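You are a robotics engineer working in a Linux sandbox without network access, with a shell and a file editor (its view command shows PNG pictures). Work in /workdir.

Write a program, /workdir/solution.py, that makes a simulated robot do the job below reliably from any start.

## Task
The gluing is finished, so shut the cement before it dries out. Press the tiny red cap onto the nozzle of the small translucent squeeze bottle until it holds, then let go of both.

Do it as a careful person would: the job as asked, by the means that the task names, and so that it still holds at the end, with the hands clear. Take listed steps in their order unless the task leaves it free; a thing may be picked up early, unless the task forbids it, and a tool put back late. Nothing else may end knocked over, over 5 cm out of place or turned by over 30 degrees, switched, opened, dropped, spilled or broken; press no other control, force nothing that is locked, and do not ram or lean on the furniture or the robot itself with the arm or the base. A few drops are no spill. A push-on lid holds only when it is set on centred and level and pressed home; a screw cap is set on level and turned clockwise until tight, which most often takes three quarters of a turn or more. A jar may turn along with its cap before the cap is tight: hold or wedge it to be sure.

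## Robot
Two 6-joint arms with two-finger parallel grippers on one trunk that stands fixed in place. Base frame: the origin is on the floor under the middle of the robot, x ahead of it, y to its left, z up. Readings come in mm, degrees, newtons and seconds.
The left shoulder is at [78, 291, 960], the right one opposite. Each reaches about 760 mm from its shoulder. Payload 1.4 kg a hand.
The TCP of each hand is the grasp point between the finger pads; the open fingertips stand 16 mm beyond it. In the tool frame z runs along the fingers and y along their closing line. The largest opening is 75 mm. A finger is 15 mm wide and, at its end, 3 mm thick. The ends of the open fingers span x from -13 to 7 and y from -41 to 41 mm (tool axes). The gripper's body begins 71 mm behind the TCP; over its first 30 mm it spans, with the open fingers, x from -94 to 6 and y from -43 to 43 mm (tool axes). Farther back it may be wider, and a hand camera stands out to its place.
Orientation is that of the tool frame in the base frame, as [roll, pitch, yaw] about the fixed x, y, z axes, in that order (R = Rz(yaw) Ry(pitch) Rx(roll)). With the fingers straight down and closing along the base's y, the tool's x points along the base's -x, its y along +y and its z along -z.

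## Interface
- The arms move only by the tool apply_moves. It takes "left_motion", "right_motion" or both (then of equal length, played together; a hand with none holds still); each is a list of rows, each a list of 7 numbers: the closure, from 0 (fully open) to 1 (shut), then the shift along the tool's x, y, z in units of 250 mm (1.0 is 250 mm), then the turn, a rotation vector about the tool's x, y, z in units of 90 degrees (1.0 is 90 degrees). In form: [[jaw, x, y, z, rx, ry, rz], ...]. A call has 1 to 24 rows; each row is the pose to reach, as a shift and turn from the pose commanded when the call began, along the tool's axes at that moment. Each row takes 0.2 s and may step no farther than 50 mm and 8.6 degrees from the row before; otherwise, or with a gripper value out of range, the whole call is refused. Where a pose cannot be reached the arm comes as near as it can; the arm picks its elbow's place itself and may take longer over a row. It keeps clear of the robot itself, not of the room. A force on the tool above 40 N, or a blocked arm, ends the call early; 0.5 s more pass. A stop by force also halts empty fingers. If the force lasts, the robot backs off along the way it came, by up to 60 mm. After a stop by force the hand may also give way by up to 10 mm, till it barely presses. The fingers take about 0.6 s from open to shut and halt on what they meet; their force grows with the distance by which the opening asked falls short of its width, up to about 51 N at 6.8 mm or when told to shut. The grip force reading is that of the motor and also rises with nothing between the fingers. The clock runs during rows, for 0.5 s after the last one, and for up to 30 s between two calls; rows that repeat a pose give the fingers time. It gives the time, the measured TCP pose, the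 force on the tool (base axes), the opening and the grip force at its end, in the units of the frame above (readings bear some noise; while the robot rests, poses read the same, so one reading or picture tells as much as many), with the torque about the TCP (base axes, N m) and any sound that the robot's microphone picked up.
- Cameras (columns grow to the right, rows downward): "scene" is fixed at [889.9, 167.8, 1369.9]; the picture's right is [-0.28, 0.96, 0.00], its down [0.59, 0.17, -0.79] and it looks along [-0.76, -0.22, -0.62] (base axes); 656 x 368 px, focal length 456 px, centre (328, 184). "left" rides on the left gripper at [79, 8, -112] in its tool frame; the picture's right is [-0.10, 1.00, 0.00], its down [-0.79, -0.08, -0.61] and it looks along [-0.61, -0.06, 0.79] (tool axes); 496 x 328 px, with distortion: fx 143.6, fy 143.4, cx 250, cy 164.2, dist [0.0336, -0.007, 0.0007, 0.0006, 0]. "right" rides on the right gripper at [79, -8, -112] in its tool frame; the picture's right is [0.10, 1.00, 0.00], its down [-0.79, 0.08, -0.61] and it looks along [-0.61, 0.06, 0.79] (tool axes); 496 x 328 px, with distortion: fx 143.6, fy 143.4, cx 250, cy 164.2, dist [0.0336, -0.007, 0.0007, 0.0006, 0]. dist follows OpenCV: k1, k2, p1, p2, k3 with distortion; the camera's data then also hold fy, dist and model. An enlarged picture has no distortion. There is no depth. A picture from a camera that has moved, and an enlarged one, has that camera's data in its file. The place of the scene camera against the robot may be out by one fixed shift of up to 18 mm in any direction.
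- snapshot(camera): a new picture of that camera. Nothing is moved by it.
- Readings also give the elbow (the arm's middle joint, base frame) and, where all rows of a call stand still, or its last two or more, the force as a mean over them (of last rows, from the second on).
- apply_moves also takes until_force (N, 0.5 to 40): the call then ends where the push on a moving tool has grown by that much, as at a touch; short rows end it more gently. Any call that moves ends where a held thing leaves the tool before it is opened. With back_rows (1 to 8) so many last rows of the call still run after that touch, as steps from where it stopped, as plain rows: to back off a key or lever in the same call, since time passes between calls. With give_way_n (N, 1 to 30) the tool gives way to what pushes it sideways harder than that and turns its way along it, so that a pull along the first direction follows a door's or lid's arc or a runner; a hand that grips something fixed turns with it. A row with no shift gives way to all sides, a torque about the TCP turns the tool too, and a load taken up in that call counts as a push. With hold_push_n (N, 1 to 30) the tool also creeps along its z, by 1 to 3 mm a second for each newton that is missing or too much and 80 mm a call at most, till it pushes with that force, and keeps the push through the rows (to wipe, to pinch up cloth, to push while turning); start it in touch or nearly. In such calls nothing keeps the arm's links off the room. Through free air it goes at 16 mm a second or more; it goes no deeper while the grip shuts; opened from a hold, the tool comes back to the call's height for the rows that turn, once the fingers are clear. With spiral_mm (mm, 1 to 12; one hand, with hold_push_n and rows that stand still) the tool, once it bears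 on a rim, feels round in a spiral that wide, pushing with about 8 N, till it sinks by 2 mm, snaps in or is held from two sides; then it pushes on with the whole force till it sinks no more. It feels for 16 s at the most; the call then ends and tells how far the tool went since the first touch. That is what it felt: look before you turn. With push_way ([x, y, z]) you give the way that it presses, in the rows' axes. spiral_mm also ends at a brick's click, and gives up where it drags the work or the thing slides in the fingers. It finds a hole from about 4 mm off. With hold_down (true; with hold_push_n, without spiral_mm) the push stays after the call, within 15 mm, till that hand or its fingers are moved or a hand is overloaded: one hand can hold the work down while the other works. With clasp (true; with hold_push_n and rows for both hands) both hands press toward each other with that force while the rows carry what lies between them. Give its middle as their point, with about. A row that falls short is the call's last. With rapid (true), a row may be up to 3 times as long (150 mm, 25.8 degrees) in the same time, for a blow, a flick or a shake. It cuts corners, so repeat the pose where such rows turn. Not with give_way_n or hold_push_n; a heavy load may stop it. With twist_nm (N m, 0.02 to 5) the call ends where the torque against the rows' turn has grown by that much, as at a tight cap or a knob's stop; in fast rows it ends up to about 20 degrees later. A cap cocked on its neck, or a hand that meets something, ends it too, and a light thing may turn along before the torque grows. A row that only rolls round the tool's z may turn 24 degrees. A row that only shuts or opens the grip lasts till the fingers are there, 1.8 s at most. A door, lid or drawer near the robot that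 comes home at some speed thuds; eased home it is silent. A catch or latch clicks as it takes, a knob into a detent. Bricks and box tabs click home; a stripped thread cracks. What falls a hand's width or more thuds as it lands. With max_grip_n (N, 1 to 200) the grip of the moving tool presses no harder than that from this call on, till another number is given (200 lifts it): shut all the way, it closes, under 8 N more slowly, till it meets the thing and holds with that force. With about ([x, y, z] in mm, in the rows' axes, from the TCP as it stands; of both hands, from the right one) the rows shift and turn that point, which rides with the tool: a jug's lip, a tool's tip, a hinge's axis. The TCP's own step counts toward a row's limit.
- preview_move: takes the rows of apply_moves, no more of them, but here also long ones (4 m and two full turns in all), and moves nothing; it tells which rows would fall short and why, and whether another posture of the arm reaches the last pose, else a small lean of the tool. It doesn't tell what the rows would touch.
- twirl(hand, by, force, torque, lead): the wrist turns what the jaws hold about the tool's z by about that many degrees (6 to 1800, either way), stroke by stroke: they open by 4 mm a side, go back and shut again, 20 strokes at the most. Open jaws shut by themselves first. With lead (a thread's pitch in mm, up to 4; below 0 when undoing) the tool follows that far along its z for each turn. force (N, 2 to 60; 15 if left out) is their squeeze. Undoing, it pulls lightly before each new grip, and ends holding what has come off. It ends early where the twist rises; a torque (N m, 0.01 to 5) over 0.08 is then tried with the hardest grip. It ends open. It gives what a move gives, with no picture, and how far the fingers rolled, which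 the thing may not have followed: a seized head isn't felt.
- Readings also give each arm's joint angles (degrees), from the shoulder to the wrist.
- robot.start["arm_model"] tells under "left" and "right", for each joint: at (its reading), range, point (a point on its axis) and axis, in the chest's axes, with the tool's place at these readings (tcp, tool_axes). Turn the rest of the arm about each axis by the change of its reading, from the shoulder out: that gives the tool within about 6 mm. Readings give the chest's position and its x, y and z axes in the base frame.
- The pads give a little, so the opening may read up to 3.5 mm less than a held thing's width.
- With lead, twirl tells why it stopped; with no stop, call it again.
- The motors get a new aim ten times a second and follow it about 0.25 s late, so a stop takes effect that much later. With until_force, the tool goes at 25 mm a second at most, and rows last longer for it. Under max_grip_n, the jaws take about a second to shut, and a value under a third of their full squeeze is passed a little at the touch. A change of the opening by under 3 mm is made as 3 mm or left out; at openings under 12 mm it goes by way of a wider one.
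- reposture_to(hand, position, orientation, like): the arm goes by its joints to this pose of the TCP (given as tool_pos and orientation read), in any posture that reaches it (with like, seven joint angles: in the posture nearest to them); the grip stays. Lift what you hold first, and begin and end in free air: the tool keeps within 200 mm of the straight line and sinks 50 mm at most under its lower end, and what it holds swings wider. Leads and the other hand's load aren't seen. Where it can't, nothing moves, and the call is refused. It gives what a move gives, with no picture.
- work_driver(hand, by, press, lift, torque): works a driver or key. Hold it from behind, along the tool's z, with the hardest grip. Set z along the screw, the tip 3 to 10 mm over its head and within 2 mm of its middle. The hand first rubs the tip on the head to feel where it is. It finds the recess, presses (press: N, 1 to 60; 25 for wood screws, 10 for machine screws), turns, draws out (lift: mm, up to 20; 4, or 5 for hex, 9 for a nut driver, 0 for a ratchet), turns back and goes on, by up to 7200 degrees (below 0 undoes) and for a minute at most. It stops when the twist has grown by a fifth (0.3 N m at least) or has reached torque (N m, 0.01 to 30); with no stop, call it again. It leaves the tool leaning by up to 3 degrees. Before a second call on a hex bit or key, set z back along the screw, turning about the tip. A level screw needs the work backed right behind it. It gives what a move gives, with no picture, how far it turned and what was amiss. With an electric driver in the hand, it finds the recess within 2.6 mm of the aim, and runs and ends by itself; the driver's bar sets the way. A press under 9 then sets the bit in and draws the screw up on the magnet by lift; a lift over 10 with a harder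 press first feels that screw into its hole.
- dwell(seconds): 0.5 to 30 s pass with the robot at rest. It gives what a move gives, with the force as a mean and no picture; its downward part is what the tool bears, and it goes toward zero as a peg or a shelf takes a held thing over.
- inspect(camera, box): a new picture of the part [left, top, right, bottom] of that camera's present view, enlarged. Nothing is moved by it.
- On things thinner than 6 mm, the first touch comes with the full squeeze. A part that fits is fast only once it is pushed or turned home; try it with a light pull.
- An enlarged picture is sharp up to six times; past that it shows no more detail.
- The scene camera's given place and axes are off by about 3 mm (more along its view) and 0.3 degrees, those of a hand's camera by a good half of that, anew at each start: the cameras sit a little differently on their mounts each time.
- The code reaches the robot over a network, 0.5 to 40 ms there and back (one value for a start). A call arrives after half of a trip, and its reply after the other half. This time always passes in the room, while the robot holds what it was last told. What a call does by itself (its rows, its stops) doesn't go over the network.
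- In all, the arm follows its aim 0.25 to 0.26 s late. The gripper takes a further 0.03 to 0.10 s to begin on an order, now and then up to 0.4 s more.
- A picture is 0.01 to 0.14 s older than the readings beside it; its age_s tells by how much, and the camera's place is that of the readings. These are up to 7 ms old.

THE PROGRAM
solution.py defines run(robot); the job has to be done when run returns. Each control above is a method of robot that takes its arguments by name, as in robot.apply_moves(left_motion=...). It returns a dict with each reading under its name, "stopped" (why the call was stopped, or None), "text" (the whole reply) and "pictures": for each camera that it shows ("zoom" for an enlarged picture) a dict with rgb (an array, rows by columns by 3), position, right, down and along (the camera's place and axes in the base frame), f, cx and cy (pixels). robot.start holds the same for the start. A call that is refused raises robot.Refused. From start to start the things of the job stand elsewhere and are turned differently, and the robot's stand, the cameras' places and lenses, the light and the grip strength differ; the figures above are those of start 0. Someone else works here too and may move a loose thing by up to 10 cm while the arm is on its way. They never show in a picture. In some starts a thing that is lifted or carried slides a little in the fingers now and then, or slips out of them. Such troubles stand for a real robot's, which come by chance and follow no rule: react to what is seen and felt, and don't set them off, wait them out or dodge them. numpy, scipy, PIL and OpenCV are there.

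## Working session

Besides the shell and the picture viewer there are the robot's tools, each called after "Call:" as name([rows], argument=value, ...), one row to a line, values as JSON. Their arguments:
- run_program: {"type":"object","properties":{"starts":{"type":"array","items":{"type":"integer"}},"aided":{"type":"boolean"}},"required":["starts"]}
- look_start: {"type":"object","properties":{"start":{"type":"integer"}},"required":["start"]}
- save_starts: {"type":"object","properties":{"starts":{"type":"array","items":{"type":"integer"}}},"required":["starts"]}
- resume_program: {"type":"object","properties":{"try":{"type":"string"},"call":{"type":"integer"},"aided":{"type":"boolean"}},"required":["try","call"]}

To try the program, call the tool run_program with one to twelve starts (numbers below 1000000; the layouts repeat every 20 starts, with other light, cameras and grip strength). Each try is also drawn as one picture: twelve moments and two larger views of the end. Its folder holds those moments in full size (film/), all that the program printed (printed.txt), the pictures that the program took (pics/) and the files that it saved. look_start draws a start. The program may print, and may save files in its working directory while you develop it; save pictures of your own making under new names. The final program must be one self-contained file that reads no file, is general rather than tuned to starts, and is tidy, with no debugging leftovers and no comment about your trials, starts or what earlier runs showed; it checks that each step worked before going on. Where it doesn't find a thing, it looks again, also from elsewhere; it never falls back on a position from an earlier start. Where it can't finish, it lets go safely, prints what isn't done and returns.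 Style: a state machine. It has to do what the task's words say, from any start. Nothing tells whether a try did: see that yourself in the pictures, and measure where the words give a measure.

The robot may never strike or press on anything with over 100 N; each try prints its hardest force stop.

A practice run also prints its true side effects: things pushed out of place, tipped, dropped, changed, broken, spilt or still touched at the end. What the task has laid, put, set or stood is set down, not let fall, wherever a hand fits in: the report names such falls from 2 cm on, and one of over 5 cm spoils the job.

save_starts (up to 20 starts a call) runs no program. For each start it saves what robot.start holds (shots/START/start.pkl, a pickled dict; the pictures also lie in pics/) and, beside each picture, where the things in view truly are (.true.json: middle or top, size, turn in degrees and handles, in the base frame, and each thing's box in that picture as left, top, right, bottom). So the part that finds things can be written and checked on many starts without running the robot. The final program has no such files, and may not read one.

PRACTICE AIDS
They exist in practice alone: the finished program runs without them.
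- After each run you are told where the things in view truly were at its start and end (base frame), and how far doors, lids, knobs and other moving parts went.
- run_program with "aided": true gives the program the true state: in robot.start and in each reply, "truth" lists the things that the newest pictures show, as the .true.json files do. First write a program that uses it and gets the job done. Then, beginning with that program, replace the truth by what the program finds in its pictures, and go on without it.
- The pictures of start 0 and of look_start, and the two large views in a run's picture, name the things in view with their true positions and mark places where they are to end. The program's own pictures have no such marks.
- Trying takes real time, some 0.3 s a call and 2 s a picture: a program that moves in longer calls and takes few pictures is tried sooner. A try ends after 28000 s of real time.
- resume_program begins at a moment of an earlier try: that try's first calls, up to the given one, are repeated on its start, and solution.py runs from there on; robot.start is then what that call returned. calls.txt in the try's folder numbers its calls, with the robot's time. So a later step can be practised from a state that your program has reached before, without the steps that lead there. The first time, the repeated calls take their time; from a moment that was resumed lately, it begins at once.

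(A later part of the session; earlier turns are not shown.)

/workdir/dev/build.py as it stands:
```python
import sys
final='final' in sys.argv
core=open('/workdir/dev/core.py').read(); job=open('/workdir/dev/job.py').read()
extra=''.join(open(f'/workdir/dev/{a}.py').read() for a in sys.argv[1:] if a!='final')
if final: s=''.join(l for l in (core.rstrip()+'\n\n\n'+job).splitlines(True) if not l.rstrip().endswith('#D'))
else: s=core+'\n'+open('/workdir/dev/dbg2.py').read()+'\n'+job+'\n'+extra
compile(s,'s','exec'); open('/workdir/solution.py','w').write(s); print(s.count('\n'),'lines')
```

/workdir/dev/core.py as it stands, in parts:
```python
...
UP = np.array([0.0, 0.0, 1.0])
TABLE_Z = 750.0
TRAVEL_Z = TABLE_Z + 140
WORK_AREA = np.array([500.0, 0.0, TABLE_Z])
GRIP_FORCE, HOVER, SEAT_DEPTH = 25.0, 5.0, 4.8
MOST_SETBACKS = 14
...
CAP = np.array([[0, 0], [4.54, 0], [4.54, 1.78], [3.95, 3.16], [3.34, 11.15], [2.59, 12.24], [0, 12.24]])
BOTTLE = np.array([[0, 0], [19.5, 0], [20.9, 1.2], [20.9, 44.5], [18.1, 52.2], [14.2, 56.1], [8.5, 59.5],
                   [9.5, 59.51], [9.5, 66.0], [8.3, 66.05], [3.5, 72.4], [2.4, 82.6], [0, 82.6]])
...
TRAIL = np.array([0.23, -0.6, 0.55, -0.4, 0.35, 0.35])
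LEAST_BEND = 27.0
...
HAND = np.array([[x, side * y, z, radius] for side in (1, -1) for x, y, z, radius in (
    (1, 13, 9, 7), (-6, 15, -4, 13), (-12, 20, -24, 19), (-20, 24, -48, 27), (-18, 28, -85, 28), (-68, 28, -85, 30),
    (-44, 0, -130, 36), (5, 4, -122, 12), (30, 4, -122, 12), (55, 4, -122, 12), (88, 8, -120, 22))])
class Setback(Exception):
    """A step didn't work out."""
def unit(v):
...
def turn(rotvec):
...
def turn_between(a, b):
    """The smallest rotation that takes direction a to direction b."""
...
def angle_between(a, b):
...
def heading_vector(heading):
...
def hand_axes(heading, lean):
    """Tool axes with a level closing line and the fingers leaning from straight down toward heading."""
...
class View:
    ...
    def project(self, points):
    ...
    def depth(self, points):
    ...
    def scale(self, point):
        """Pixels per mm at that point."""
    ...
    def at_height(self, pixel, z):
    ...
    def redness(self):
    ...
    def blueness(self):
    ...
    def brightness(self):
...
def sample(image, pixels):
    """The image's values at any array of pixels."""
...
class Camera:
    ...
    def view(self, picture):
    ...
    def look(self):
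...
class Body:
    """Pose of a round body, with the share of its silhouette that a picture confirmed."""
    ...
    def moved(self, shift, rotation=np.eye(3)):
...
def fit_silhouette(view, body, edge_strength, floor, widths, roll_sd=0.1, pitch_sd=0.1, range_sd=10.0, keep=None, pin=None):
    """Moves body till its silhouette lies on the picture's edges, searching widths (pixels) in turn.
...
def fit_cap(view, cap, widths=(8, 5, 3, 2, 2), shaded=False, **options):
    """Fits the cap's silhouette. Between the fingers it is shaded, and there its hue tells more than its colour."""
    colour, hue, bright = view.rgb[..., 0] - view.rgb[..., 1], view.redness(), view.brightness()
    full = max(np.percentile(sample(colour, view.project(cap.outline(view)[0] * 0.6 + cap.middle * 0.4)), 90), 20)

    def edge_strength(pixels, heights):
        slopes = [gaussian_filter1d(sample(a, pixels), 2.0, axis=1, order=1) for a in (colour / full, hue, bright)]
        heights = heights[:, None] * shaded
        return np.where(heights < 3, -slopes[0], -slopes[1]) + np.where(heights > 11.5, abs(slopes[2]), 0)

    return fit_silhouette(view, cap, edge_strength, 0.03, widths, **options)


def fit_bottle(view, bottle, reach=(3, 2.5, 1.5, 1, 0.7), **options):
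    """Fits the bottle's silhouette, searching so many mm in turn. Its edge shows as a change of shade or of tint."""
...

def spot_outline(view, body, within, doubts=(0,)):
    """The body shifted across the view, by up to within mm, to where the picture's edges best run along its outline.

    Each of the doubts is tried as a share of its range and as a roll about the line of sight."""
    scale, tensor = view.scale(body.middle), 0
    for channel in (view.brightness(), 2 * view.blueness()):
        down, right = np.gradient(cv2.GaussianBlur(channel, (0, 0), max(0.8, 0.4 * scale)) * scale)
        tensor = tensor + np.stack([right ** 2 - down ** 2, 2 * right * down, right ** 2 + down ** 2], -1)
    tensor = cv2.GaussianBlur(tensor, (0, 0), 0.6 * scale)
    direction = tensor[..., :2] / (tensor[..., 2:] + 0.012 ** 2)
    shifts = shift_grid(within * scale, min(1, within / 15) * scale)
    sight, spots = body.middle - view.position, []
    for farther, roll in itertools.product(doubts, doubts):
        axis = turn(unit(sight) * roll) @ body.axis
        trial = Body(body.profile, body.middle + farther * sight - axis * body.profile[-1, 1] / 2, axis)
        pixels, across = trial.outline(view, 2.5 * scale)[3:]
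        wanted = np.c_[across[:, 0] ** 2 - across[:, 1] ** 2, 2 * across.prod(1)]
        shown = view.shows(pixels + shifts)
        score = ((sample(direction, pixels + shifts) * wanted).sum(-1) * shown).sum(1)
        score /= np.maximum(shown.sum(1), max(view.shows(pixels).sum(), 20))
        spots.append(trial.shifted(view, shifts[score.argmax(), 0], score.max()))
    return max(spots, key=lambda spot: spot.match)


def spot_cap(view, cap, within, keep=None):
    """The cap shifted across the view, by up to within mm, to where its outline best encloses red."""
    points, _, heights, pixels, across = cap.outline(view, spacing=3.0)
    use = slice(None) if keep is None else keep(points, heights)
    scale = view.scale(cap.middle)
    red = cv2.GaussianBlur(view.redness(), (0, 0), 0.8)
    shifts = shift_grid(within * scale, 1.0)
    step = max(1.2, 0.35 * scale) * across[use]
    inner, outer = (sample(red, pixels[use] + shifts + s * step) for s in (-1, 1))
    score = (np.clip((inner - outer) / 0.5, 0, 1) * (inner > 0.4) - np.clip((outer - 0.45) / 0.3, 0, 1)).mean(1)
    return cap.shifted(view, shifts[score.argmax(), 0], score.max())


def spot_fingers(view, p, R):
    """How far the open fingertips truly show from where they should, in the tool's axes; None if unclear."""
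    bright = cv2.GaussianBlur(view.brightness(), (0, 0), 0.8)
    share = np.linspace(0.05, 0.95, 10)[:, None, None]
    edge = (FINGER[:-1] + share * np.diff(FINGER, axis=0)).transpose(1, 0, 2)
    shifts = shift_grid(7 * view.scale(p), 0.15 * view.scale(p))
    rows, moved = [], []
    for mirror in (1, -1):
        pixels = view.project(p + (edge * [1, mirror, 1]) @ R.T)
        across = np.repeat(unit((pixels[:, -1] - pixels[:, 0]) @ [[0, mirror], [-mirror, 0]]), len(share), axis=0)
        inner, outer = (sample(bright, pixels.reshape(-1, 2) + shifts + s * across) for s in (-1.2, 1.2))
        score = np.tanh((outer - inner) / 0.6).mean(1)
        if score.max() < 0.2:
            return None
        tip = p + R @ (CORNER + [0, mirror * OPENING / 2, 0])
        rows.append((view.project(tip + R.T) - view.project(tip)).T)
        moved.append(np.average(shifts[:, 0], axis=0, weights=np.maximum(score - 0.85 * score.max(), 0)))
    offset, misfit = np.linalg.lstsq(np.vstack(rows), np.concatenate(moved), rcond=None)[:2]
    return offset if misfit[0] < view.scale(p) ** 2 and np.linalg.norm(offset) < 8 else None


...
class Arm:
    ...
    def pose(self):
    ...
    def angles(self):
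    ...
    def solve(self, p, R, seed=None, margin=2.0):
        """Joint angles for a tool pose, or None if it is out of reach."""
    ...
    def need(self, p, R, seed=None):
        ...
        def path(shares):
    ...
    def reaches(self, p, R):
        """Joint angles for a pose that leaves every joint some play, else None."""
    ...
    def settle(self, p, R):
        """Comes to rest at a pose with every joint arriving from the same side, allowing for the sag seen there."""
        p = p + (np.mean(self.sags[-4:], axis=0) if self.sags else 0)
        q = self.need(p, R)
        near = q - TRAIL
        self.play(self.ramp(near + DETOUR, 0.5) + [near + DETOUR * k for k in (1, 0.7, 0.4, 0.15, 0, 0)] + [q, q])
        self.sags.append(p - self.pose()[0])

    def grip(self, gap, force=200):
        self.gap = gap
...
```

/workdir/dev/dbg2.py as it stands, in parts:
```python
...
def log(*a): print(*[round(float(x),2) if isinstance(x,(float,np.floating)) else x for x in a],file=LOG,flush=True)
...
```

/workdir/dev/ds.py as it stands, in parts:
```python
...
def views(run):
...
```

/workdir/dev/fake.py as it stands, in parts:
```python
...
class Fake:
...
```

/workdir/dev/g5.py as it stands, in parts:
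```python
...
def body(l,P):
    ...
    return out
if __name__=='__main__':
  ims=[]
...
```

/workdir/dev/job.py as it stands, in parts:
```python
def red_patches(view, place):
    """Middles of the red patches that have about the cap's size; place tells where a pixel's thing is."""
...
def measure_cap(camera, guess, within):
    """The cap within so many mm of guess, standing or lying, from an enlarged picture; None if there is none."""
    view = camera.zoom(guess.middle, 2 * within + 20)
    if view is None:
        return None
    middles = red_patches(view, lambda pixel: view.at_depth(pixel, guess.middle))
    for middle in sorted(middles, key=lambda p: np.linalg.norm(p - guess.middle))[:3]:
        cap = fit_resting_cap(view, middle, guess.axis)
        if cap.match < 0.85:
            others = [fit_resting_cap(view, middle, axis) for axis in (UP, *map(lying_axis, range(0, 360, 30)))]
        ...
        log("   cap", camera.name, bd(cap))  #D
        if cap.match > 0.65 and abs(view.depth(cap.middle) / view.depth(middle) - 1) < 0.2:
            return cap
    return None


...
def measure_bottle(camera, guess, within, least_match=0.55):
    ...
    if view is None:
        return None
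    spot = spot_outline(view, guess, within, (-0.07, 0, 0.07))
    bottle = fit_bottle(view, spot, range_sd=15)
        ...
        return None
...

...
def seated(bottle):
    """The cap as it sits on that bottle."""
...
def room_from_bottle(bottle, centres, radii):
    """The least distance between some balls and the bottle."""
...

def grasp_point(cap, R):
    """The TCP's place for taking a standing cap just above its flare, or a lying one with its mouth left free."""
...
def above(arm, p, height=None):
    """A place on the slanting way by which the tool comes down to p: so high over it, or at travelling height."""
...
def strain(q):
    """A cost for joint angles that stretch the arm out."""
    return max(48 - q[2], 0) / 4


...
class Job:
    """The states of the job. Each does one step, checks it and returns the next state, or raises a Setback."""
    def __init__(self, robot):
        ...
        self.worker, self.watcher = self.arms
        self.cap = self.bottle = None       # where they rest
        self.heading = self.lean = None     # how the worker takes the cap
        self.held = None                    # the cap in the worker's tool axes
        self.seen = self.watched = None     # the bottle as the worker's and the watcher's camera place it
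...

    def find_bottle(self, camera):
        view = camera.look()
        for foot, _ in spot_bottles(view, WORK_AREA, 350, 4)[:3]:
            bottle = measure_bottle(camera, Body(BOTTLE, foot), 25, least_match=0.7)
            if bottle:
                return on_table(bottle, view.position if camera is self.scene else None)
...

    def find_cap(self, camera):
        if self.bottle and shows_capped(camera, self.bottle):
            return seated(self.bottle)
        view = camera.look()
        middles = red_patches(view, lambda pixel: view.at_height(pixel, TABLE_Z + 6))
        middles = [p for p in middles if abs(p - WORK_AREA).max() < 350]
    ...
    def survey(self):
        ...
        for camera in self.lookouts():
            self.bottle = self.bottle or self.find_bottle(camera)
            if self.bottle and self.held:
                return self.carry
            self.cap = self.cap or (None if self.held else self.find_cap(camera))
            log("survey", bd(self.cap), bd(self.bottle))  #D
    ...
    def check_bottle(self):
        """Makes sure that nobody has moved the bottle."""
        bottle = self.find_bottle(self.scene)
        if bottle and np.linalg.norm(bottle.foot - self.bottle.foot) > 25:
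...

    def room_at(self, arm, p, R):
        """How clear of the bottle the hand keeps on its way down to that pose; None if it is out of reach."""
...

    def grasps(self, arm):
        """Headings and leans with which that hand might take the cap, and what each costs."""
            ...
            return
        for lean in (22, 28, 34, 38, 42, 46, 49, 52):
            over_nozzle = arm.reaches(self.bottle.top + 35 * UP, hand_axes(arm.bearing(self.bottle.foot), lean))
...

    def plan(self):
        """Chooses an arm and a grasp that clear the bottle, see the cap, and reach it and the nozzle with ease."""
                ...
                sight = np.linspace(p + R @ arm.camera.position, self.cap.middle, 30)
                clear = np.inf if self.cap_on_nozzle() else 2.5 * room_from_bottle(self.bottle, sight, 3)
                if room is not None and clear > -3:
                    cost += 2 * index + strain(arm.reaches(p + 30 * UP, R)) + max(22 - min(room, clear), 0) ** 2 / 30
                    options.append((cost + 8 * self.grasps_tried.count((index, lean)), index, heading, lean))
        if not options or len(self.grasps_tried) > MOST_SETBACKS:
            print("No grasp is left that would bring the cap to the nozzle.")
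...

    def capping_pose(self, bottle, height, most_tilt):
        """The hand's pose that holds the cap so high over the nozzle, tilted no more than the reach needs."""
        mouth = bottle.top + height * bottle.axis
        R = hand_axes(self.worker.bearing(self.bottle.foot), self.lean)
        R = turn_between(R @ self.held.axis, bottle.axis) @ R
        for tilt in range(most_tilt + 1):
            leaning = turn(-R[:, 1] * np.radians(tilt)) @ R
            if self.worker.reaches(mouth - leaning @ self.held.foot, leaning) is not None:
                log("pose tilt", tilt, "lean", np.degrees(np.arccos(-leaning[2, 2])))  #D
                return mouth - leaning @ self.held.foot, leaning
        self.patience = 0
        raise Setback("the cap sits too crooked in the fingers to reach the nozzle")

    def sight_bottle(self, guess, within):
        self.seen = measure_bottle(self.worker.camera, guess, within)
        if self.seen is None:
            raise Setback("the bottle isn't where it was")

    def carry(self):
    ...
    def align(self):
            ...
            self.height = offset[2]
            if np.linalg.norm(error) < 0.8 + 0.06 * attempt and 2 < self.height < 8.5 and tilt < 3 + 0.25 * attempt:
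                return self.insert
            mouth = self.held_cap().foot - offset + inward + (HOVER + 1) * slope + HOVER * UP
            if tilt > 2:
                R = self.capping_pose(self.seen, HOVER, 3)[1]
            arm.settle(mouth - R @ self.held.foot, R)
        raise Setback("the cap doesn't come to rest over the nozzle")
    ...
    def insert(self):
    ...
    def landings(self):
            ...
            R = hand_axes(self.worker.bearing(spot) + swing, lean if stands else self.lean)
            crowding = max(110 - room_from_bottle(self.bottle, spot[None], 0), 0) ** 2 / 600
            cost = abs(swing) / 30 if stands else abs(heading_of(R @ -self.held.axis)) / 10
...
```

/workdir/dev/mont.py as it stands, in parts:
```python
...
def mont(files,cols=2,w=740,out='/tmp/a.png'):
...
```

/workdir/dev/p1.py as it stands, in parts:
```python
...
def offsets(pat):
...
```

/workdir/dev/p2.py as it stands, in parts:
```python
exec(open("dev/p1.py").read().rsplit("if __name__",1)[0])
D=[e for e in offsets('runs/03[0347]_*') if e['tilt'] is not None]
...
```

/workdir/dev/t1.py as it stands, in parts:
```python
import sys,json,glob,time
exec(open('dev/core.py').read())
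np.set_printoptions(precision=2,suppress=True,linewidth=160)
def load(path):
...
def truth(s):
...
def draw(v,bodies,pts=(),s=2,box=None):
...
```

View /tmp/a.png

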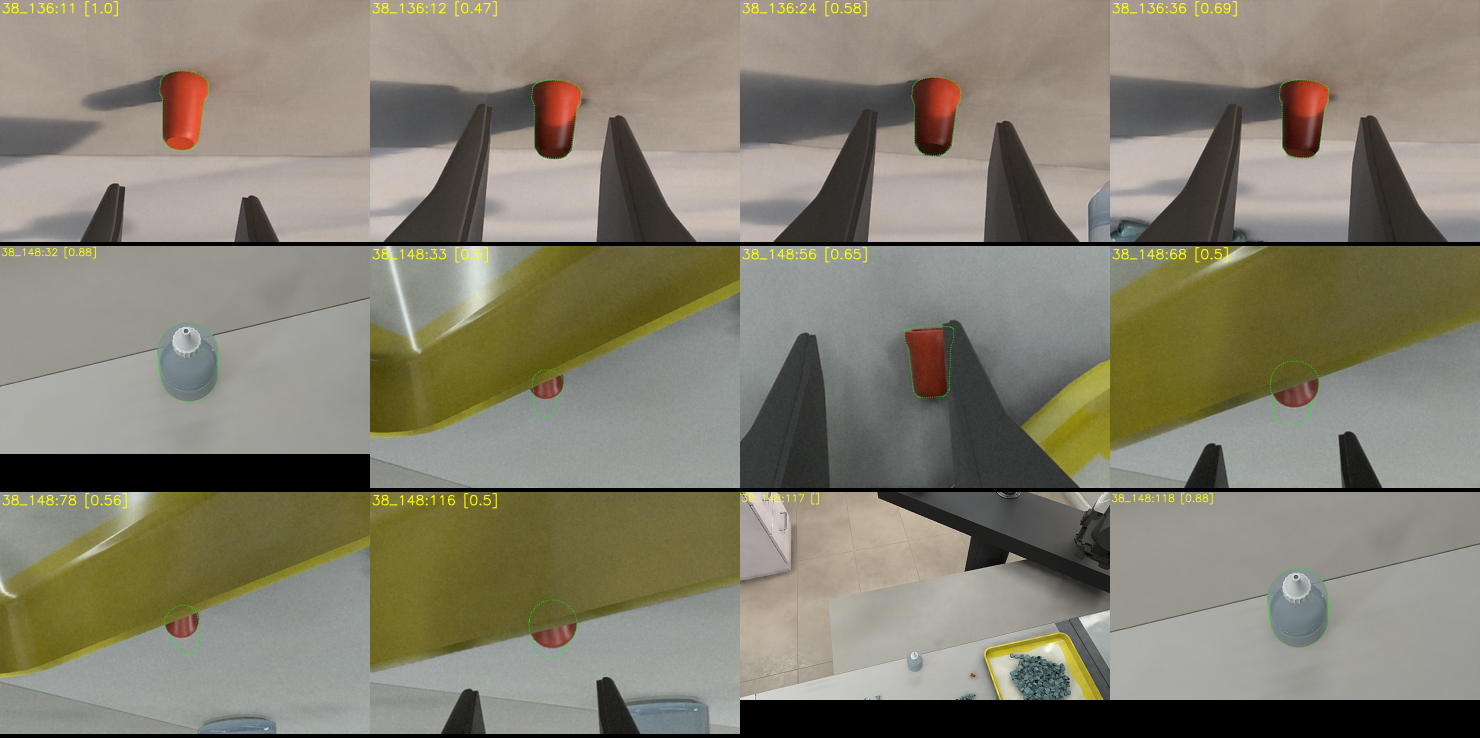

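```bash
cd /workdir && sed -n '483,$p' runs/038_start148/log.txt | grep -v "track\|bore\|side \|bottle s\|viewp" | sed "s/\['stops so far: 1, the hardest at 40 N'\]//; s/\.0\([],]\)/\1/g; s/  */ /g; s/F=.*gap/gap/; s/gf=[0-9.]* squ\[[^]]*\]t[0-9]*//" | grep -A40 "^STATE put_down" | grep -v "pic" | head -24 | cut -c1-120; grep -B1 "^   bottle right" runs/038_start148/log.txt | grep -v "^--" | paste - - | cut -c1-100
```

```text
STATE put_down
landing [440.01 -98.25 766.38] -0.73 tilt 97.42
 > left t=382.9 p=[577.5 186.8 887.4] gap=7.8  red[575, 186, 870]t96 
 > left t=386.6 p=[529.1 100.7 875.6] gap=7.8  red[527, 109, 857]t80 
 > left t=390.3 p=[473.3 11.3 877.2] gap=7.8  red[474, 23, 858]t79 
 > left t=394.0 p=[412.4 -71.9 884.9] gap=7.8  red[418, -59, 862]t95 
 > left t=396.8 p=[ 435.4 -100. 796.9] gap=7.8  red[441, -87, 774]t96 
 > left t=401.1 p=[ 438.1 -103.8 775.8] gap=7.8  red[444, -91, 754]t96 
still > left t=401.9 p=[ 438. -104.3 777.4] gap=7.8  red[444, -91, 754]t96
 > left t=403.0 p=[437.5 -92.1 778.3] gap=39.7  red[445, -90, 754]t96 
STATE survey
 > left t=406.3 p=[439.6 -98.5 879.1] gap=40.0  red[445, -90, 754]t96 
 > left t=409.7 p=[418.6 148.4 964. ] gap=40.0  red[445, -90, 754]t96 
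 > left t=412.8 p=[262.8 300.2 998.6] gap=40.0  red[445, -90, 754]t96 
 cap scene [449.63 -99.26 763.88] tilt[-85.07 0.06] m=1.00
survey [ 444.65 -102.72 754.7 ] tilt[-82.71 0.06] m=1.00 [634.31 18.6 750. ] tilt[0. 0.] m=0.88
STATE plan
plan [ 2.1 0. -0.06 46. ]
STATE approach
 > right t=417.7 p=[ 296.3 -179.3 912.9] gap=75.1  red[445, -90, 754]t96 
 > right t=421.3 p=[ 399.8 -118.6 897.4] gap=21.6  red[445, -90, 754]t96 
 cap right [453.11 -76.65 769.34] tilt[-79.92 -1.94] m=0.97
STATE grasp
 > right t=424.7 p=[433.3 -81.3 822.6] gap=21.6  red[445, -90, 754]t96 
    pic 16	   bottle right 0.56 [645.61  39.33 770.54] tilt[0.76 2.75] m=0.59
    pic 17	   bottle right 0.69 [658.47  44.1  771.52] tilt[-5.47 -0.59] m=0.88
    pic 20	   bottle right 0.83 [658.21  43.   772.57] tilt[-6.04 -1.34] m=0.84
    pic 163	   bottle right 0.53 [647.08  33.85 771.39] tilt[1.85 5.07] m=0.50
    pic 167	   bottle right 0.53 [646.09  39.23 771.24] tilt[0.72 2.75] m=0.54
    pic 171	   bottle right 0.55 [643.27  37.51 772.25] tilt[1.21 2.55] m=0.52
    pic 191	   bottle right 0.54 [657.21  34.27 764.35] tilt[-7.27  0.02] m=0.88
    pic 199	   bottle right 0.79 [657.99  33.85 765.02] tilt[-7.14 -0.62] m=0.78
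```

```bash
cd /workdir && python3 dev/g5.py 3 38_148:16,17,163,171,191,18
```

```text
(no output)
```

View /tmp/a.png

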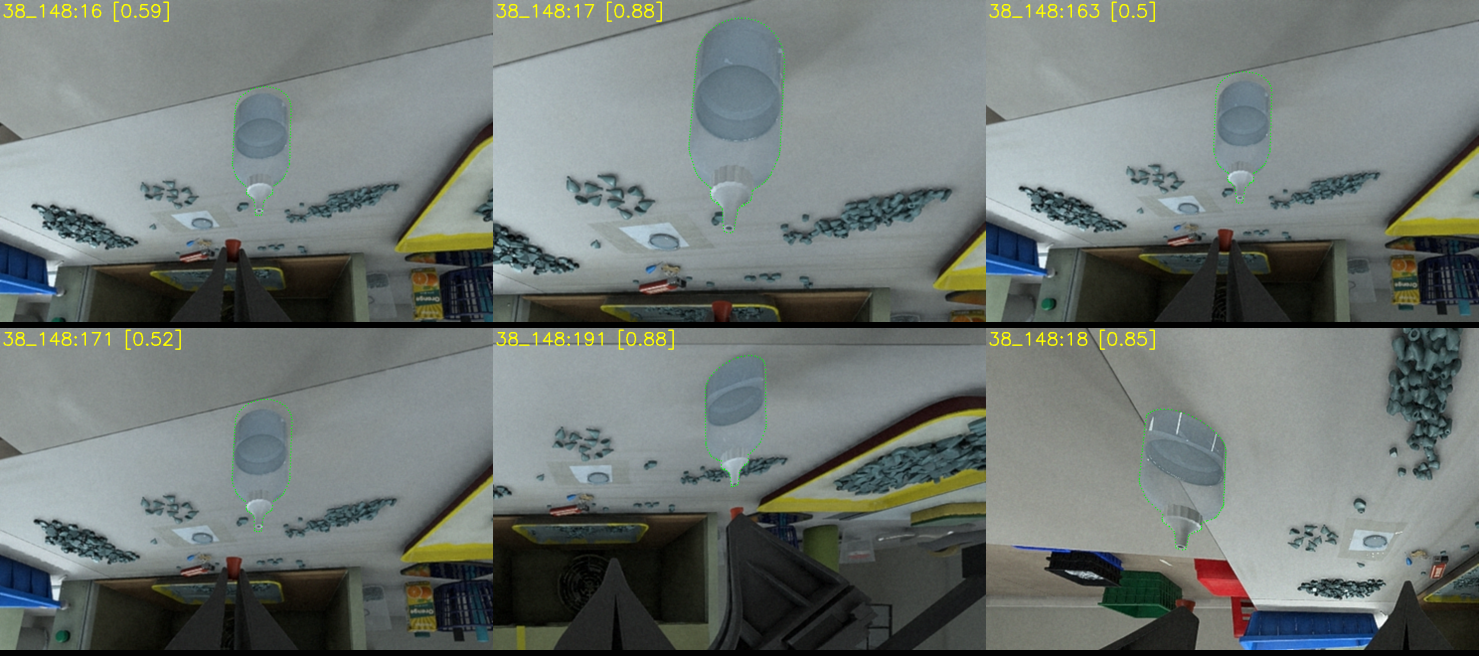

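```bash
cd /workdir
cat > dev/q3.py <<'E'
exec(open('dev/g5.py').read().split("if __name__")[0])
old=fit_cap
def new(view, cap, widths=(8, 5, 3, 2, 2), shaded=False, **options):
    red, green = view.rgb[..., 0], view.rgb[..., 1]
    colour, hue, bright = red - green * min(np.median(red / (green + 1)), 1.3), view.redness(), view.brightness()
    def edge_strength(pixels, heights):
        share = sample(colour, pixels)
        share = share / np.maximum(share.max(1, keepdims=True), FULL)
        slopes = [gaussian_filter1d(a, 2.0, axis=1, order=1) for a in (share, sample(hue, pixels), sample(bright, pixels))]
        heights = heights[:, None] * shaded
        return np.where(heights < 3, -slopes[0], -slopes[1]) + np.where(heights > 11.5, abs(slopes[2]), 0)
    return fit_silhouette(view, cap, edge_strength, FLOOR, widths, **options)
D=[]
for d in sorted(glob.glob('runs/03[04578]_*')):
    get=views(d); pic=None; st=None; n=0
    for l in open(d+'/log.txt').read().split('\n'):
        if l.startswith('STATE'): st=l[6:]
        if l.startswith('    pic'): pic=int(l.split()[1])
        if l.startswith('   cap') and '148' not in d: D.append((d[6:]+f':{pic}','scene' if 'scene' in l else st,get(pic),body(l,CAP)))
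print(len(D))
rng=np.random.default_rng(0); G=[b.moved(rng.normal(0,.4,3)) for *_,b in D]
O=[old(v,g,roll_sd=.07,pitch_sd=.07,range_sd=20) for (_,_,v,_),g in zip(D,G)]
for FULL,FLOOR in((20,.03),(30,.03),(20,.045)):
  N=[new(v,g,roll_sd=.07,pitch_sd=.07,range_sd=20) for (_,_,v,_),g in zip(D,G)]
  for st in('scene','approach','grasp','verify'):
    I=[i for i,e in enumerate(D) if e[1]==st]; dr=np.array([100*(D[i][2].depth(N[i].middle)/D[i][2].depth(O[i].middle)-1) for i in I])
    print(FULL,FLOOR,st,len(I),'old',np.percentile([O[i].match for i in I],[0,2,10]),'new',np.percentile([N[i].match for i in I],[0,2,10]),'range%',np.percentile(dr,[0,10,50,90,100]))
E
python3 dev/q3.py
```

```text
386
20 0.03 scene 52 old [0.94 0.97 1.  ] new [1. 1. 1.] range% [-0.04 -0.03  0.    0.04  0.42]
20 0.03 approach 54 old [0.99 1.   1.  ] new [1. 1. 1.] range% [-0.22 -0.08  0.    0.06  0.11]
20 0.03 grasp 229 old [0.53 0.8  0.92] new [0.77 0.87 0.96] range% [-0.35 -0.07 -0.    0.05  0.55]
20 0.03 verify 49 old [0.66 0.69 0.86] new [0.68 0.69 0.87] range% [-0.18 -0.02  0.    0.07  0.24]
30 0.03 scene 52 old [0.94 0.97 1.  ] new [1. 1. 1.] range% [-0.04 -0.03  0.    0.04  0.42]
30 0.03 approach 54 old [0.99 1.   1.  ] new [1. 1. 1.] range% [-0.22 -0.08  0.    0.06  0.11]
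30 0.03 grasp 229 old [0.53 0.8  0.92] new [0.77 0.87 0.96] range% [-0.35 -0.07 -0.    0.05  0.55]
30 0.03 verify 49 old [0.66 0.69 0.86] new [0.66 0.69 0.87] range% [-0.18 -0.02  0.    0.07  0.24]
20 0.045 scene 52 old [0.94 0.97 1.  ] new [1. 1. 1.] range% [-0.04 -0.03  0.    0.04  0.42]
20 0.045 approach 54 old [0.99 1.   1.  ] new [1. 1. 1.] range% [-0.22 -0.08  0.    0.06  0.11]
20 0.045 grasp 229 old [0.53 0.8  0.92] new [0.77 0.87 0.96] range% [-0.35 -0.07 -0.    0.05  0.55]
20 0.045 verify 49 old [0.66 0.69 0.86] new [0.66 0.69 0.87] range% [-0.18 -0.02  0.    0.07  0.24]
```

```bash
cd /workdir && cat > dev/q4.py <<'E'
exec(open("dev/p1.py").read().rsplit("if __name__",1)[0])
old=fit_cap
def new(view, cap, widths=(8, 5, 3, 2, 2), shaded=False, **options):
    red, green = view.rgb[..., 0], view.rgb[..., 1]
    colour, hue, bright = red - green * min(np.median(red / (green + 1)), 1.3), view.redness(), view.brightness()
    def edge_strength(pixels, heights):
        share = sample(colour, pixels)
        share = share / np.maximum(share.max(1, keepdims=True), FULL)
        slopes = [gaussian_filter1d(a, 2.0, axis=1, order=1) for a in (share, sample(hue, pixels), sample(bright, pixels))]
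        if MODE=='pure': return -slopes[0]
        heights = heights[:, None] * shaded
        return np.where(heights < 3, -slopes[0], -slopes[1]) + np.where(heights > 11.5, abs(slopes[2]), 0)
    return fit_silhouette(view, cap, edge_strength, 0.03, widths, **options)
D=[e for e in offsets('runs/03[0348]_*') if e['tilt'] is not None and e['state']=='align']
for e in D: e['v']=[e['get'](i) for i in e['q']]
T=np.array([e['tilt'] for e in D]); rng=np.random.default_rng(0); S=rng.normal(0,.3,(len(D),3))
def total(e,F,s):
    v0,v1=e['v']; b0,b1=e['bottles']
    h=F(v0,spot_cap(v0,e['held'].moved(s),7,lambda p,h:h<7),(6,4,3,2,2),shaded=True,roll_sd=.07,pitch_sd=0.001,range_sd=0.3)
    f=F(v1,e['side'].moved(s),(5,3,2,2),roll_sd=.15,pitch_sd=0.001,range_sd=0.1,keep=lambda p,h:h<7)
    rows=[];vals=[]
    for v,b,c in ((v0,b0,h),(v1,b1,f)):
        L=turn_between(b.axis,UP); a=unit(np.cross(UP,L@(c.foot-v.position))); rows.append(a[:2]); vals.append(a@L@c.axis)
    return np.linalg.norm(np.degrees(np.linalg.solve(rows,vals))),h.match,f.match,*(v0.project(h.foot)/v0.scale(h.foot)),*(v1.project(f.foot)/v1.scale(f.foot))
O=None
for name,F,MODE,FULL in(('old',old,'',0),('new',new,'',20),('pure',new,'pure',20),('pure',new,'pure',10)):
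    R=np.array([total(e,F,s) for e,s in zip(D,S)]); O=R if O is None else O; d=R[:,0]-T
    print(name,FULL,len(D),'tilt err',np.percentile(abs(d),[50,90,100]),'hold',np.percentile(R[:,1],[0,5,50]),'side',np.percentile(R[:,2],[0,5,50]),'shift',np.percentile(abs(R[:,3:]-O[:,3:]),[50,100],axis=0).ravel())
E
python3 dev/q4.py
```

```text
old 0 133 tilt err [0.41 1.14 2.49] hold [0.54 0.57 0.69] side [0.54 0.62 0.82] shift [0. 0. 0. 0. 0. 0. 0. 0.]
new 20 133 tilt err [0.4  1.14 2.51] hold [0.54 0.57 0.69] side [0.05 0.6  0.82] shift [0.   0.   0.   0.   0.05 0.03 0.23 6.38]
pure 20 133 tilt err [0.41 1.11 3.87] hold [0.4  0.47 0.61] side [0.05 0.6  0.82] shift [0.02 0.01 0.   0.   0.11 0.06 0.23 6.38]
pure 10 133 tilt err [0.44 1.18 3.75] hold [0.46 0.52 0.65] side [0.   0.63 0.84] shift [0.02 0.01 0.   0.   0.11 0.06 0.22 8.57]
```

```bash
cd /workdir && cat > dev/q5.py <<'E'
exec(open('dev/g5.py').read().split("if __name__")[0])
src=open('dev/core.py').read(); i=src.index('def spot_outline'); j=src.index('def spot_cap')
exec(src[i:j].replace('doubts=(0,)','farthers=(0,), rolls=(0,)').replace('product(doubts, doubts)','product(farthers, rolls)'))
D=[]
for d in sorted(glob.glob('runs/03[3478]_*')):
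    get=views(d); pic=None; st=None; n=0; L=open(d+'/log.txt').read().split('\n'); g=None; prev=None
    for l in L:
        if l.startswith('STATE'): st=l[6:]; n=0
        if l.startswith('    pic'): pic=int(l.split()[1])
        if l.startswith('survey') and not l.endswith('None'): g=body(l,BOTTLE)
        if l.startswith('   bottle') and st=='carry':
            n+=1
            if n==1: D.append((d[6:]+f':{pic}',get(pic),g))
print(len(D))
for far,roll in(((-.07,0,.07),(-.07,0,.07)),((-.12,-.06,0,.06,.12,.18),(-.07,0,.07)),((-.14,-.07,0,.07,.14),(-.07,0,.07)),((-.16,-.08,0,.08,.16),(-.06,0,.06))):
    t=time.time(); R=[]
    for n,v,g in D:
        s=spot_outline(v,g,45,far,roll); b=fit_bottle(v,s,range_sd=15); R.append((s.match,b.match,v.depth(b.middle)/v.depth(g.middle)))
    R=np.array(R); print(far,np.percentile(R,[0,5,50,100],axis=0).T.ravel(),round((time.time()-t)/len(D),2),[D[i][0] for i in np.argsort(R[:,1])[:2]])
E
python3 dev/q5.py
```

```text
Traceback (most recent call last):
  File "/workdir/dev/q5.py", line 10, in <module>
    if l.startswith('survey') and not l.endswith('None'): g=body(l,BOTTLE)
                                                            ~~~~^^^^^^^^^^
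  File "<string>", line 4, in body
ValueError: could not convert string to float: '1.00 [329.78  26.81 750.  ] tilt[0. 0.] '
```

```bash
cd /workdir && sed -i "s/g=body(l,BOTTLE)/g=body(l[l.index('m=')+2:],BOTTLE)/" dev/q5.py && python3 dev/q5.py; cat >> dev/q4.py <<'E'
MODE='';FULL=20; R=np.array([total(e,new,s) for e,s in zip(D,S)]); I=np.argsort(R[:,2])[:3]; print([(D[i]['name'],R[i,2],O[i,2]) for i in I])
mont([draw(D[i]['v'][1],[D[i]['side'],new(D[i]['v'][1],D[i]['side'].moved(S[i]),(5,3,2,2),roll_sd=.15,pitch_sd=0.001,range_sd=0.1,keep=lambda p,h:h<7)]) for i in I],3,490)
E
python3 dev/q4.py | tail -1
```

```text
[('30_9:43', np.float64(0.04918032786885246), np.float64(0.8852459016393442)), ('33_87:21', np.float64(0.5423728813559322), np.float64(0.5423728813559322)), ('34_99:22', np.float64(0.55), np.float64(0.55))]Traceback (most recent call last):
  File "/workdir/dev/q5.py", line 10, in <module>
    if l.startswith('survey') and not l.endswith('None'): g=body(l[l.index('m=')+2:],BOTTLE)
                                                            ~~~~^^^^^^^^^^^^^^^^^^^^^^^^^^^^
  File "<string>", line 4, in body
IndexError: list index out of range
```

View /tmp/a.png

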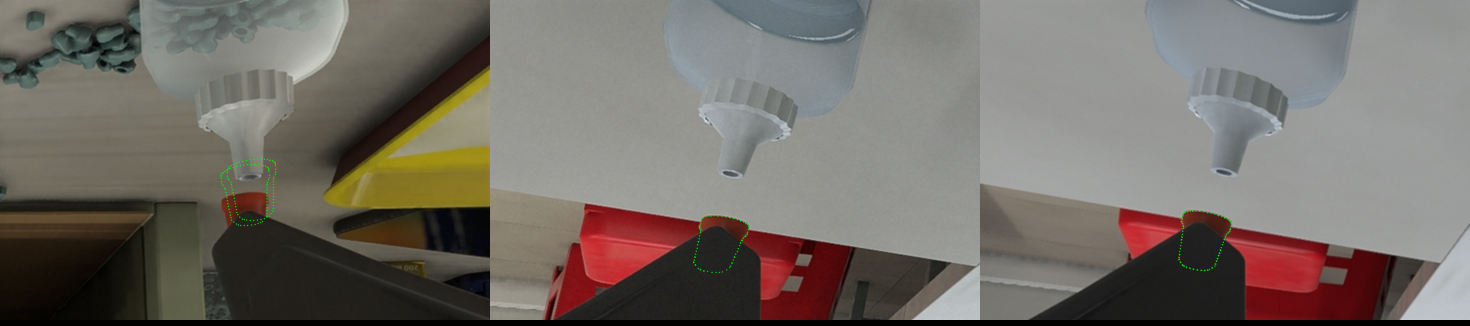

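```bash
cd /workdir && sed -i "s/and not l.endswith('None'): g=/and 'None' not in l: g=/" dev/q5.py && python3 dev/q5.py
```

```text
43
(-0.07, 0, 0.07) [0.51 0.53 0.82 0.89 0.5  0.52 0.9  0.96 0.97 0.98 1.05 1.13] 0.55 ['38_start148:163', '38_start148:167']
(-0.12, -0.06, 0, 0.06, 0.12, 0.18) [0.69 0.71 0.83 0.88 0.8  0.84 0.9  0.96 0.97 0.98 1.05 1.16] 1.08 ['37_start121:14', '37_start120:15']
(-0.14, -0.07, 0, 0.07, 0.14) [0.66 0.67 0.82 0.89 0.8  0.84 0.9  0.96 0.97 0.98 1.05 1.16] 0.94 ['37_start121:14', '37_start120:15']
(-0.16, -0.08, 0, 0.08, 0.16) [0.66 0.67 0.81 0.89 0.8  0.84 0.9  0.96 0.97 0.98 1.05 1.16] 0.91 ['37_start121:14', '37_start120:15']
```

```bash
cd /workdir && cat > dev/ed.py <<'E'
class Ed:
    def __init__(s,f): s.f=f; s.s=open(f).read()
    def rep(s,a,b,n=1):
        assert s.s.count(a)==n,(a,s.s.count(a)); s.s=s.s.replace(a,b)
    def between(s,a,b,new):
        i=s.s.index(a); j=s.s.index(b,i); s.s=s.s[:i]+new+s.s[j:]
    def save(s): open(s.f,'w').write(s.s)
E
python3 - <<'E'
import sys; sys.path.insert(0,'dev'); from ed import Ed
c=Ed('dev/core.py')
c.between('    colour, hue, bright = view.rgb[..., 0] - view','        heights = heights[:, None] * shaded','''    red, green = view.rgb[..., 0], view.rgb[..., 1]
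    colour, hue, bright = red - green * min(np.median(red / (green + 1)), 1.3), view.redness(), view.brightness()

    def edge_strength(pixels, heights):
        share = sample(colour, pixels)
        share /= np.maximum(share.max(1, keepdims=True), 20)
        slopes = [gaussian_filter1d(a, 2.0, axis=1, order=1) for a in (share, sample(hue, pixels), sample(bright, pixels))]
''')
c.rep('def spot_outline(view, body, within, doubts=(0,)):','def spot_outline(view, body, within, rough=False):')
c.rep('    Each of the doubts is tried as a share of its range and as a roll about the line of sight."""','    A rough guess is also tried nearer and farther, and rolled about the line of sight."""')
c.rep('''    for farther, roll in itertools.product(doubts, doubts):
''','''    steps = round(within / np.linalg.norm(sight) / 0.06) if rough else 0
    for farther, roll in itertools.product(0.06 * np.arange(-steps, steps + 1), (-0.07, 0, 0.07) if rough else (0,)):
''')
c.rep('def spot_fingers','''def spot_tray(view):
    """The outline, at the height of its rim, of the yellow tray; None if it doesn't show."""
    yellow = ((view.blueness() < -0.6) & (abs(view.redness()) < 0.3)).astype(np.uint8)
    patches = cv2.findContours(yellow, cv2.RETR_EXTERNAL, cv2.CHAIN_APPROX_SIMPLE)[0]
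    hulls = [cv2.convexHull(view.at_height(patch[:, 0], TABLE_Z + RIM_HEIGHT)[:, :2].astype(np.float32)) for patch in patches]
    return max((hull for hull in hulls if 100 ** 2 < cv2.contourArea(hull) < 320 ** 2), key=cv2.contourArea, default=None)


def spot_fingers''')
c.rep('TRAVEL_Z = TABLE_Z + 140\n','TRAVEL_Z = TABLE_Z + 140\nRIM_HEIGHT = 20.0\n')
c.rep('''        q = self.need(p, R)
        near = q - TRAIL
''','''        q = self.need(p, R)
        if q[2] < LEAST_BEND:
            raise Setback(f"the {self.side} arm would be too stretched to be steady")
        near = q - TRAIL
''')
c.rep('        self.sags.append(p - self.pose()[0])\n','        self.sags.append(p - self.pose()[0])\n        log("   elbow", q[2], self.angles()[2])  #D\n')
c.save()
j=Ed('dev/job.py')
j.rep('spot_outline(view, guess, within, (-0.07, 0, 0.07))','spot_outline(view, guess, within, rough=True)')
j.rep('if cap.match > 0.65 and','if cap.match > 0.6 and')
j.rep('def grasp_point','''def room_from_tray(tray, centres, radii):
    """The least distance between some balls and the tray."""
    if tray is None:
        return np.inf
    aside = np.maximum([-cv2.pointPolygonTest(tray, (float(x), float(y)), True) for x, y in centres[:, :2]], 0)
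    return (np.hypot(aside, np.maximum(centres[:, 2] - TABLE_Z - RIM_HEIGHT, 0)) - radii).min()


def grasp_point''')
j.rep('''    return max(48 - q[2], 0) / 4
''','''    return 12 if q is None else max(50 - q[2], 0) / 4
''')
j.rep('"""A cost for joint angles that stretch the arm out."""','"""A cost for joint angles that stretch the arm out, or for a pose that has none."""')
j.rep("        self.cap = self.bottle = None       # where they rest\n","        self.cap = self.bottle = None       # where they rest\n        self.tray = spot_tray(self.scene.view(self.scene.first))\n")
j.between('    def room_at','    def grasps','''    def room_for(self, centres, radii):
        return min(room_from_bottle(self.bottle, centres, radii), room_from_tray(self.tray, centres, radii))

    def room_at(self, arm, p, R):
        """How much room the hand has on its way down to that pose; None if there is none or it is out of reach."""
        top = above(arm, p)
        way = np.vstack([p, np.linspace(p + 14 * UP, top, 5)])
        room = min(self.room_for(at + HAND[:, :3] @ R.T, HAND[:, 3]) for at in way)
        if room > -3 and all(arm.reaches(at, R) is not None for at in (p + 30 * UP, p, top)):
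            return room
        return None

''')
j.between('        for lean in (22, 28, 34','    def plan','''        # The arm sags more than it reads, so it may have to reach higher and farther than the nozzle.
        bearing = arm.bearing(self.bottle.foot)
        beyond = self.bottle.top + 45 * UP + 15 * heading_vector(bearing)
        for lean in (22, 28, 34, 38, 42, 46, 49, 52):
            if arm.reaches(self.bottle.top + 25 * UP, hand_axes(bearing, lean)) is not None:
                cost = abs(lean - 35) / 5 + strain(arm.reaches(beyond, hand_axes(bearing, lean)))
                for swing in range(-70, 71, 10):
                    yield arm.bearing(self.cap.foot) + swing, lean, cost + abs(swing) / 12

''')
j.rep("2.5 * room_from_bottle(self.bottle, sight, 3)","2.5 * self.room_for(sight, 3)")
j.rep("                    options.append((cost + 8 * self.grasps_tried.count((index, lean)), index, heading, lean))\n","""                    cost += 5 * sum(tried[0] == index and abs(tried[1] - lean) < 8 for tried in self.grasps_tried)
                    options.append((cost, index, heading, lean))
""")
j.between("    def capping_pose","    def sight_bottle",'''    def capping_pose(self, bottle, height, most_tilt):
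        """The hand's pose that holds the cap so high over the nozzle, tilted only as far as that eases the reach."""
        mouth = bottle.top + height * bottle.axis
        R = hand_axes(self.worker.bearing(self.bottle.foot), self.lean)
        R = turn_between(R @ self.held.axis, bottle.axis) @ R
        options = []
        for tilt in range(most_tilt + 1):
            leaning = turn(-R[:, 1] * np.radians(tilt)) @ R
            q = self.worker.reaches(mouth - leaning @ self.held.foot, leaning)
            if q is not None:
                options.append((strain(q) + 0.8 * tilt, mouth - leaning @ self.held.foot, leaning))
        if not options:
            self.patience = 0
            raise Setback("the cap can't be brought to the nozzle as it sits in the fingers")
        log("pose", angle_between(min(options, key=lambda o: o[0])[2] @ self.held.axis, bottle.axis), "lean", np.degrees(np.arccos(-min(options, key=lambda o: o[0])[2][2, 2])))  #D
        return min(options, key=lambda option: option[0])[1:]

''')
j.rep("tilt < 3 + 0.25 * attempt","tilt < 4.5 + 0.1 * attempt")
j.rep('''            if tilt > 2:
                R = self.capping_pose(self.seen, HOVER, 3)[1]
''','''            upright = self.capping_pose(self.seen, HOVER, 3)[1]
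            if tilt > 4 or angle_between(upright @ self.held.axis, R @ self.held.axis) > 2:
                R = upright
''')
j.rep("max(110 - room_from_bottle(self.bottle, spot[None], 0), 0)","max(110 - self.room_for(spot[None], 0), 0)")
j.save()
E
python3 dev/build.py; cat > dev/t4.py <<'E'
exec(open('dev/t1.py').read().split("if __name__")[0]); exec(open('dev/job.py').read()); sys.path.insert(0,'dev'); from fake import Fake
def log(*a):
    if a[0]=='plan': print(s,job.bottle.foot[:2],job.cap.foot[:2],a[1],'tray',None if job.tray is None else job.tray[job.tray[:,0,1].argmin(),0],T['square'][:2]-[0,170])
for s in range(20):
    job=Job(Fake(s)); T=truth(s); job.bottle=Body(BOTTLE,[*T['squeeze'][:2],750])
    if 'red' in T: c=T['red'][:2]
    else:
        v=load(f'shots/{s}/pics/000_scene'); c=min(red_patches(v,lambda px:v.at_height(px,756)),key=lambda p:np.linalg.norm(p-WORK_AREA))[:2]
    job.cap=Body(CAP,[*c,750]); t=time.time(); job.plan()
print(time.time()-t)
for s in range(20,60):
    job=Job(Fake(s)); print(None if job.tray is None else (job.tray[job.tray[:,0,1].argmin(),0]-truth(s)['square'][:2]).round().astype(int).tolist(),end=' ')
E
python3 dev/t4.py
```

```text
1253 lines
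0 [337.  43.] [573. -49.] [ 0.2   0.   26.07 34.  ] tray [465.08 184.64] [469. 176.]
1 [409. -22.] [573. -49.] [ 0.2   0.   26.08 34.  ] tray [471.85 160.61] [469. 176.]
2 [475.   2.] [585.93 -51.06] [ 0.2   0.   25.33 34.  ] tray [485.79 174.66] [469. 176.]
3 [556.  19.] [608. -14.] [ 9.4   0.   77.57 52.  ] tray [514.58 217.72] [504. 211.]
4 [342.  26.] [536.48 -12.41] [ 0.2   0.   31.12 34.  ] tray [439.57 212.86] [433. 211.]
5 [368.  53.] [ 579.41 -124.44] [ 0.2   0.   18.68 34.  ] tray [487.28 100.59] [469. 105.]
6 [414. -19.] [537. -85.] [ 0.2   0.   24.26 34.  ] tray [450.25 153.49] [433. 140.]Traceback (most recent call last):
  File "/workdir/dev/t4.py", line 9, in <module>
    job.cap=Body(CAP,[*c,750]); t=time.time(); job.plan()
                                               ~~~~~~~~^^
  File "<string>", line 282, in plan
  File "/workdir/dev/t4.py", line 3, in log
    if a[0]=='plan': print(s,job.bottle.foot[:2],job.cap.foot[:2],a[1],'tray',None if job.tray is None else job.tray[job.tray[:,0,1].argmin(),0],T['square'][:2]-[0,170])
                                                                                                                                                 ~^^^^^^^^^^
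KeyError: 'square'
```

```bash
cd /workdir && sed -i "s/T\['square'\]\[:2\]-\[0,170\]/T.get('square')/; s/truth(s)\['square'\]\[:2\]/truth(s).get('square',np.zeros(3))[:2]/" dev/t4.py && python3 dev/t4.py | tail -n +8
```

```text
7 [419.  18.] [570.9   14.03] [ 0.2   0.   31.57 34.  ] tray [476.74 239.3 ] None
8 [639.  30.] [643. -49.] [ 7.72  0.   23.29 52.  ] tray [553.89 168.67] None
9 [613. 101.] [608. -85.] [  4.81   1.   -35.09  49.  ] tray [517.35 139.29] [504. 310. 760.]
10 [363.  30.] [608. -85.] [ 0.2   0.   21.43 34.  ] tray [506.01 137.42] [504. 310. 760.]
11 [384.  -9.] [537. -85.] [ 0.2   0.   24.27 34.  ] tray None [433. 311. 760.]
12 [466.   8.] [ 573. -120.] [ 0.2   0.   19.35 34.  ] tray [472.18 100.46] [469. 275. 760.]
13 [ 513. -103.] [ 573. -120.] [ 6.27  0.    9.3  22.  ] tray [465.65 100.43] [469. 275. 760.]
14 [512.  -7.] [537. -85.] [ 1.08  0.   24.28 38.  ] tray [449.53 137.34] [433. 311. 760.]
15 [ 530. -102.] [608. -85.] [ 4.87  0.   31.44 34.  ] tray [511.29 128.88] [504. 310. 760.]
16 [523. -14.] [537. -85.] [ 2.03  0.   34.27 38.  ] tray [450.42 132.94] [433. 311. 760.]
17 [423.  38.] [565.12  27.42] [ 0.2   0.   32.96 34.  ] tray [468.26 255.72] [469. 417. 760.]
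18 [320. 127.] [541.52 -16.25] [ 0.2   0.   30.52 34.  ] tray [453.49 208.66] [433. 381. 760.]Traceback (most recent call last):
  File "/workdir/dev/t4.py", line 8, in <module>
    v=load(f'shots/{s}/pics/000_scene'); c=min(red_patches(v,lambda px:v.at_height(px,756)),key=lambda p:np.linalg.norm(p-WORK_AREA))[:2]
                                           ~~~^^^^^^^^^^^^^^^^^^^^^^^^^^^^^^^^^^^^^^^^^^^^^^^^^^^^^^^^^^^^^^^^^^^^^^^^^^^^^^^^^^^^^^^
ValueError: min() iterable argument is empty
```

```bash
cd /workdir && cat > dev/q6.py <<'E'
exec(open('dev/ds.py').read()); sys.path.insert(0,'dev'); from mont import mont
bad=[];out=[]
for d in sorted(glob.glob('runs/03[03458]_*')):
    v=views(d)(0); t=spot_tray(v)
    out.append(None if t is None else int(np.sqrt(cv2.contourArea(t))))
    if t is None: bad.append(v)
print(out)
bad+= [load('shots/11/pics/000_scene')]
mont([np.vstack([v.rgb[...,::-1].astype(np.uint8),cv2.cvtColor(((v.blueness() < -0.6) & (abs(v.redness()) < 0.3)).astype(np.uint8)*255,cv2.COLOR_GRAY2BGR)]) for v in bad[-4:]],4,370)
E
python3 dev/q6.py
```

```text
[252, 140, 258, 225, 199, 254, 230, 259, 258, 173, 259, 260, 248, 256, 246, None, 256, 187, 259, 242, 209, 258, 258, 180, 258, 258, 259, 253, 216, 233, 254, 223, 258, 256, 246, 262, 254, 259, 237, 259, 183, 254, 258, 252, 220, 253, 261, 257, 169, 104, 259, 257, 260, 240, 196, 256]
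```

View /tmp/a.png

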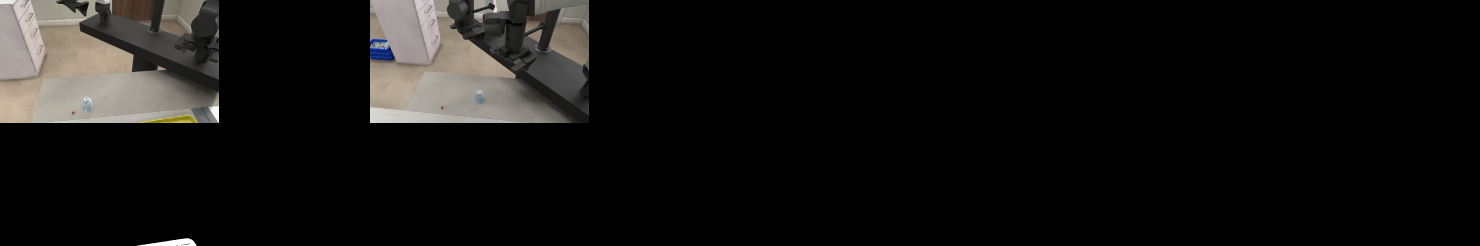

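```bash
cd /workdir && python3 - <<'E'
import sys; sys.path.insert(0,'dev'); from ed import Ed
c=Ed('dev/core.py'); c.rep('100 ** 2 < cv2','60 ** 2 < cv2'); c.save()
j=Ed('dev/job.py')
j.rep("        self.cap = self.bottle = None       # where they rest\n        self.tray = spot_tray(self.scene.view(self.scene.first))\n","        self.cap = self.bottle = None       # where they rest\n        self.tray = None                    # its outline\n")
j.rep("    def find_bottle(self, camera):\n        view = camera.look()\n","    def find_bottle(self, camera, view):\n")
j.rep("    def find_cap(self, camera):\n","    def find_cap(self, camera, view):\n")
j.rep("            return seated(self.bottle)\n        view = camera.look()\n","            return seated(self.bottle)\n")
j.rep("            self.bottle = self.bottle or self.find_bottle(camera)\n","            view = camera.look()\n            self.tray = spot_tray(view) if self.tray is None else self.tray\n            self.bottle = self.bottle or self.find_bottle(camera, view)\n")
j.rep("self.find_cap(camera))","self.find_cap(camera, view))")
j.rep("self.find_bottle(self.scene)","self.find_bottle(self.scene, self.scene.look())")
j.save()
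E
python3 dev/build.py
```

```text
1253 lines
```

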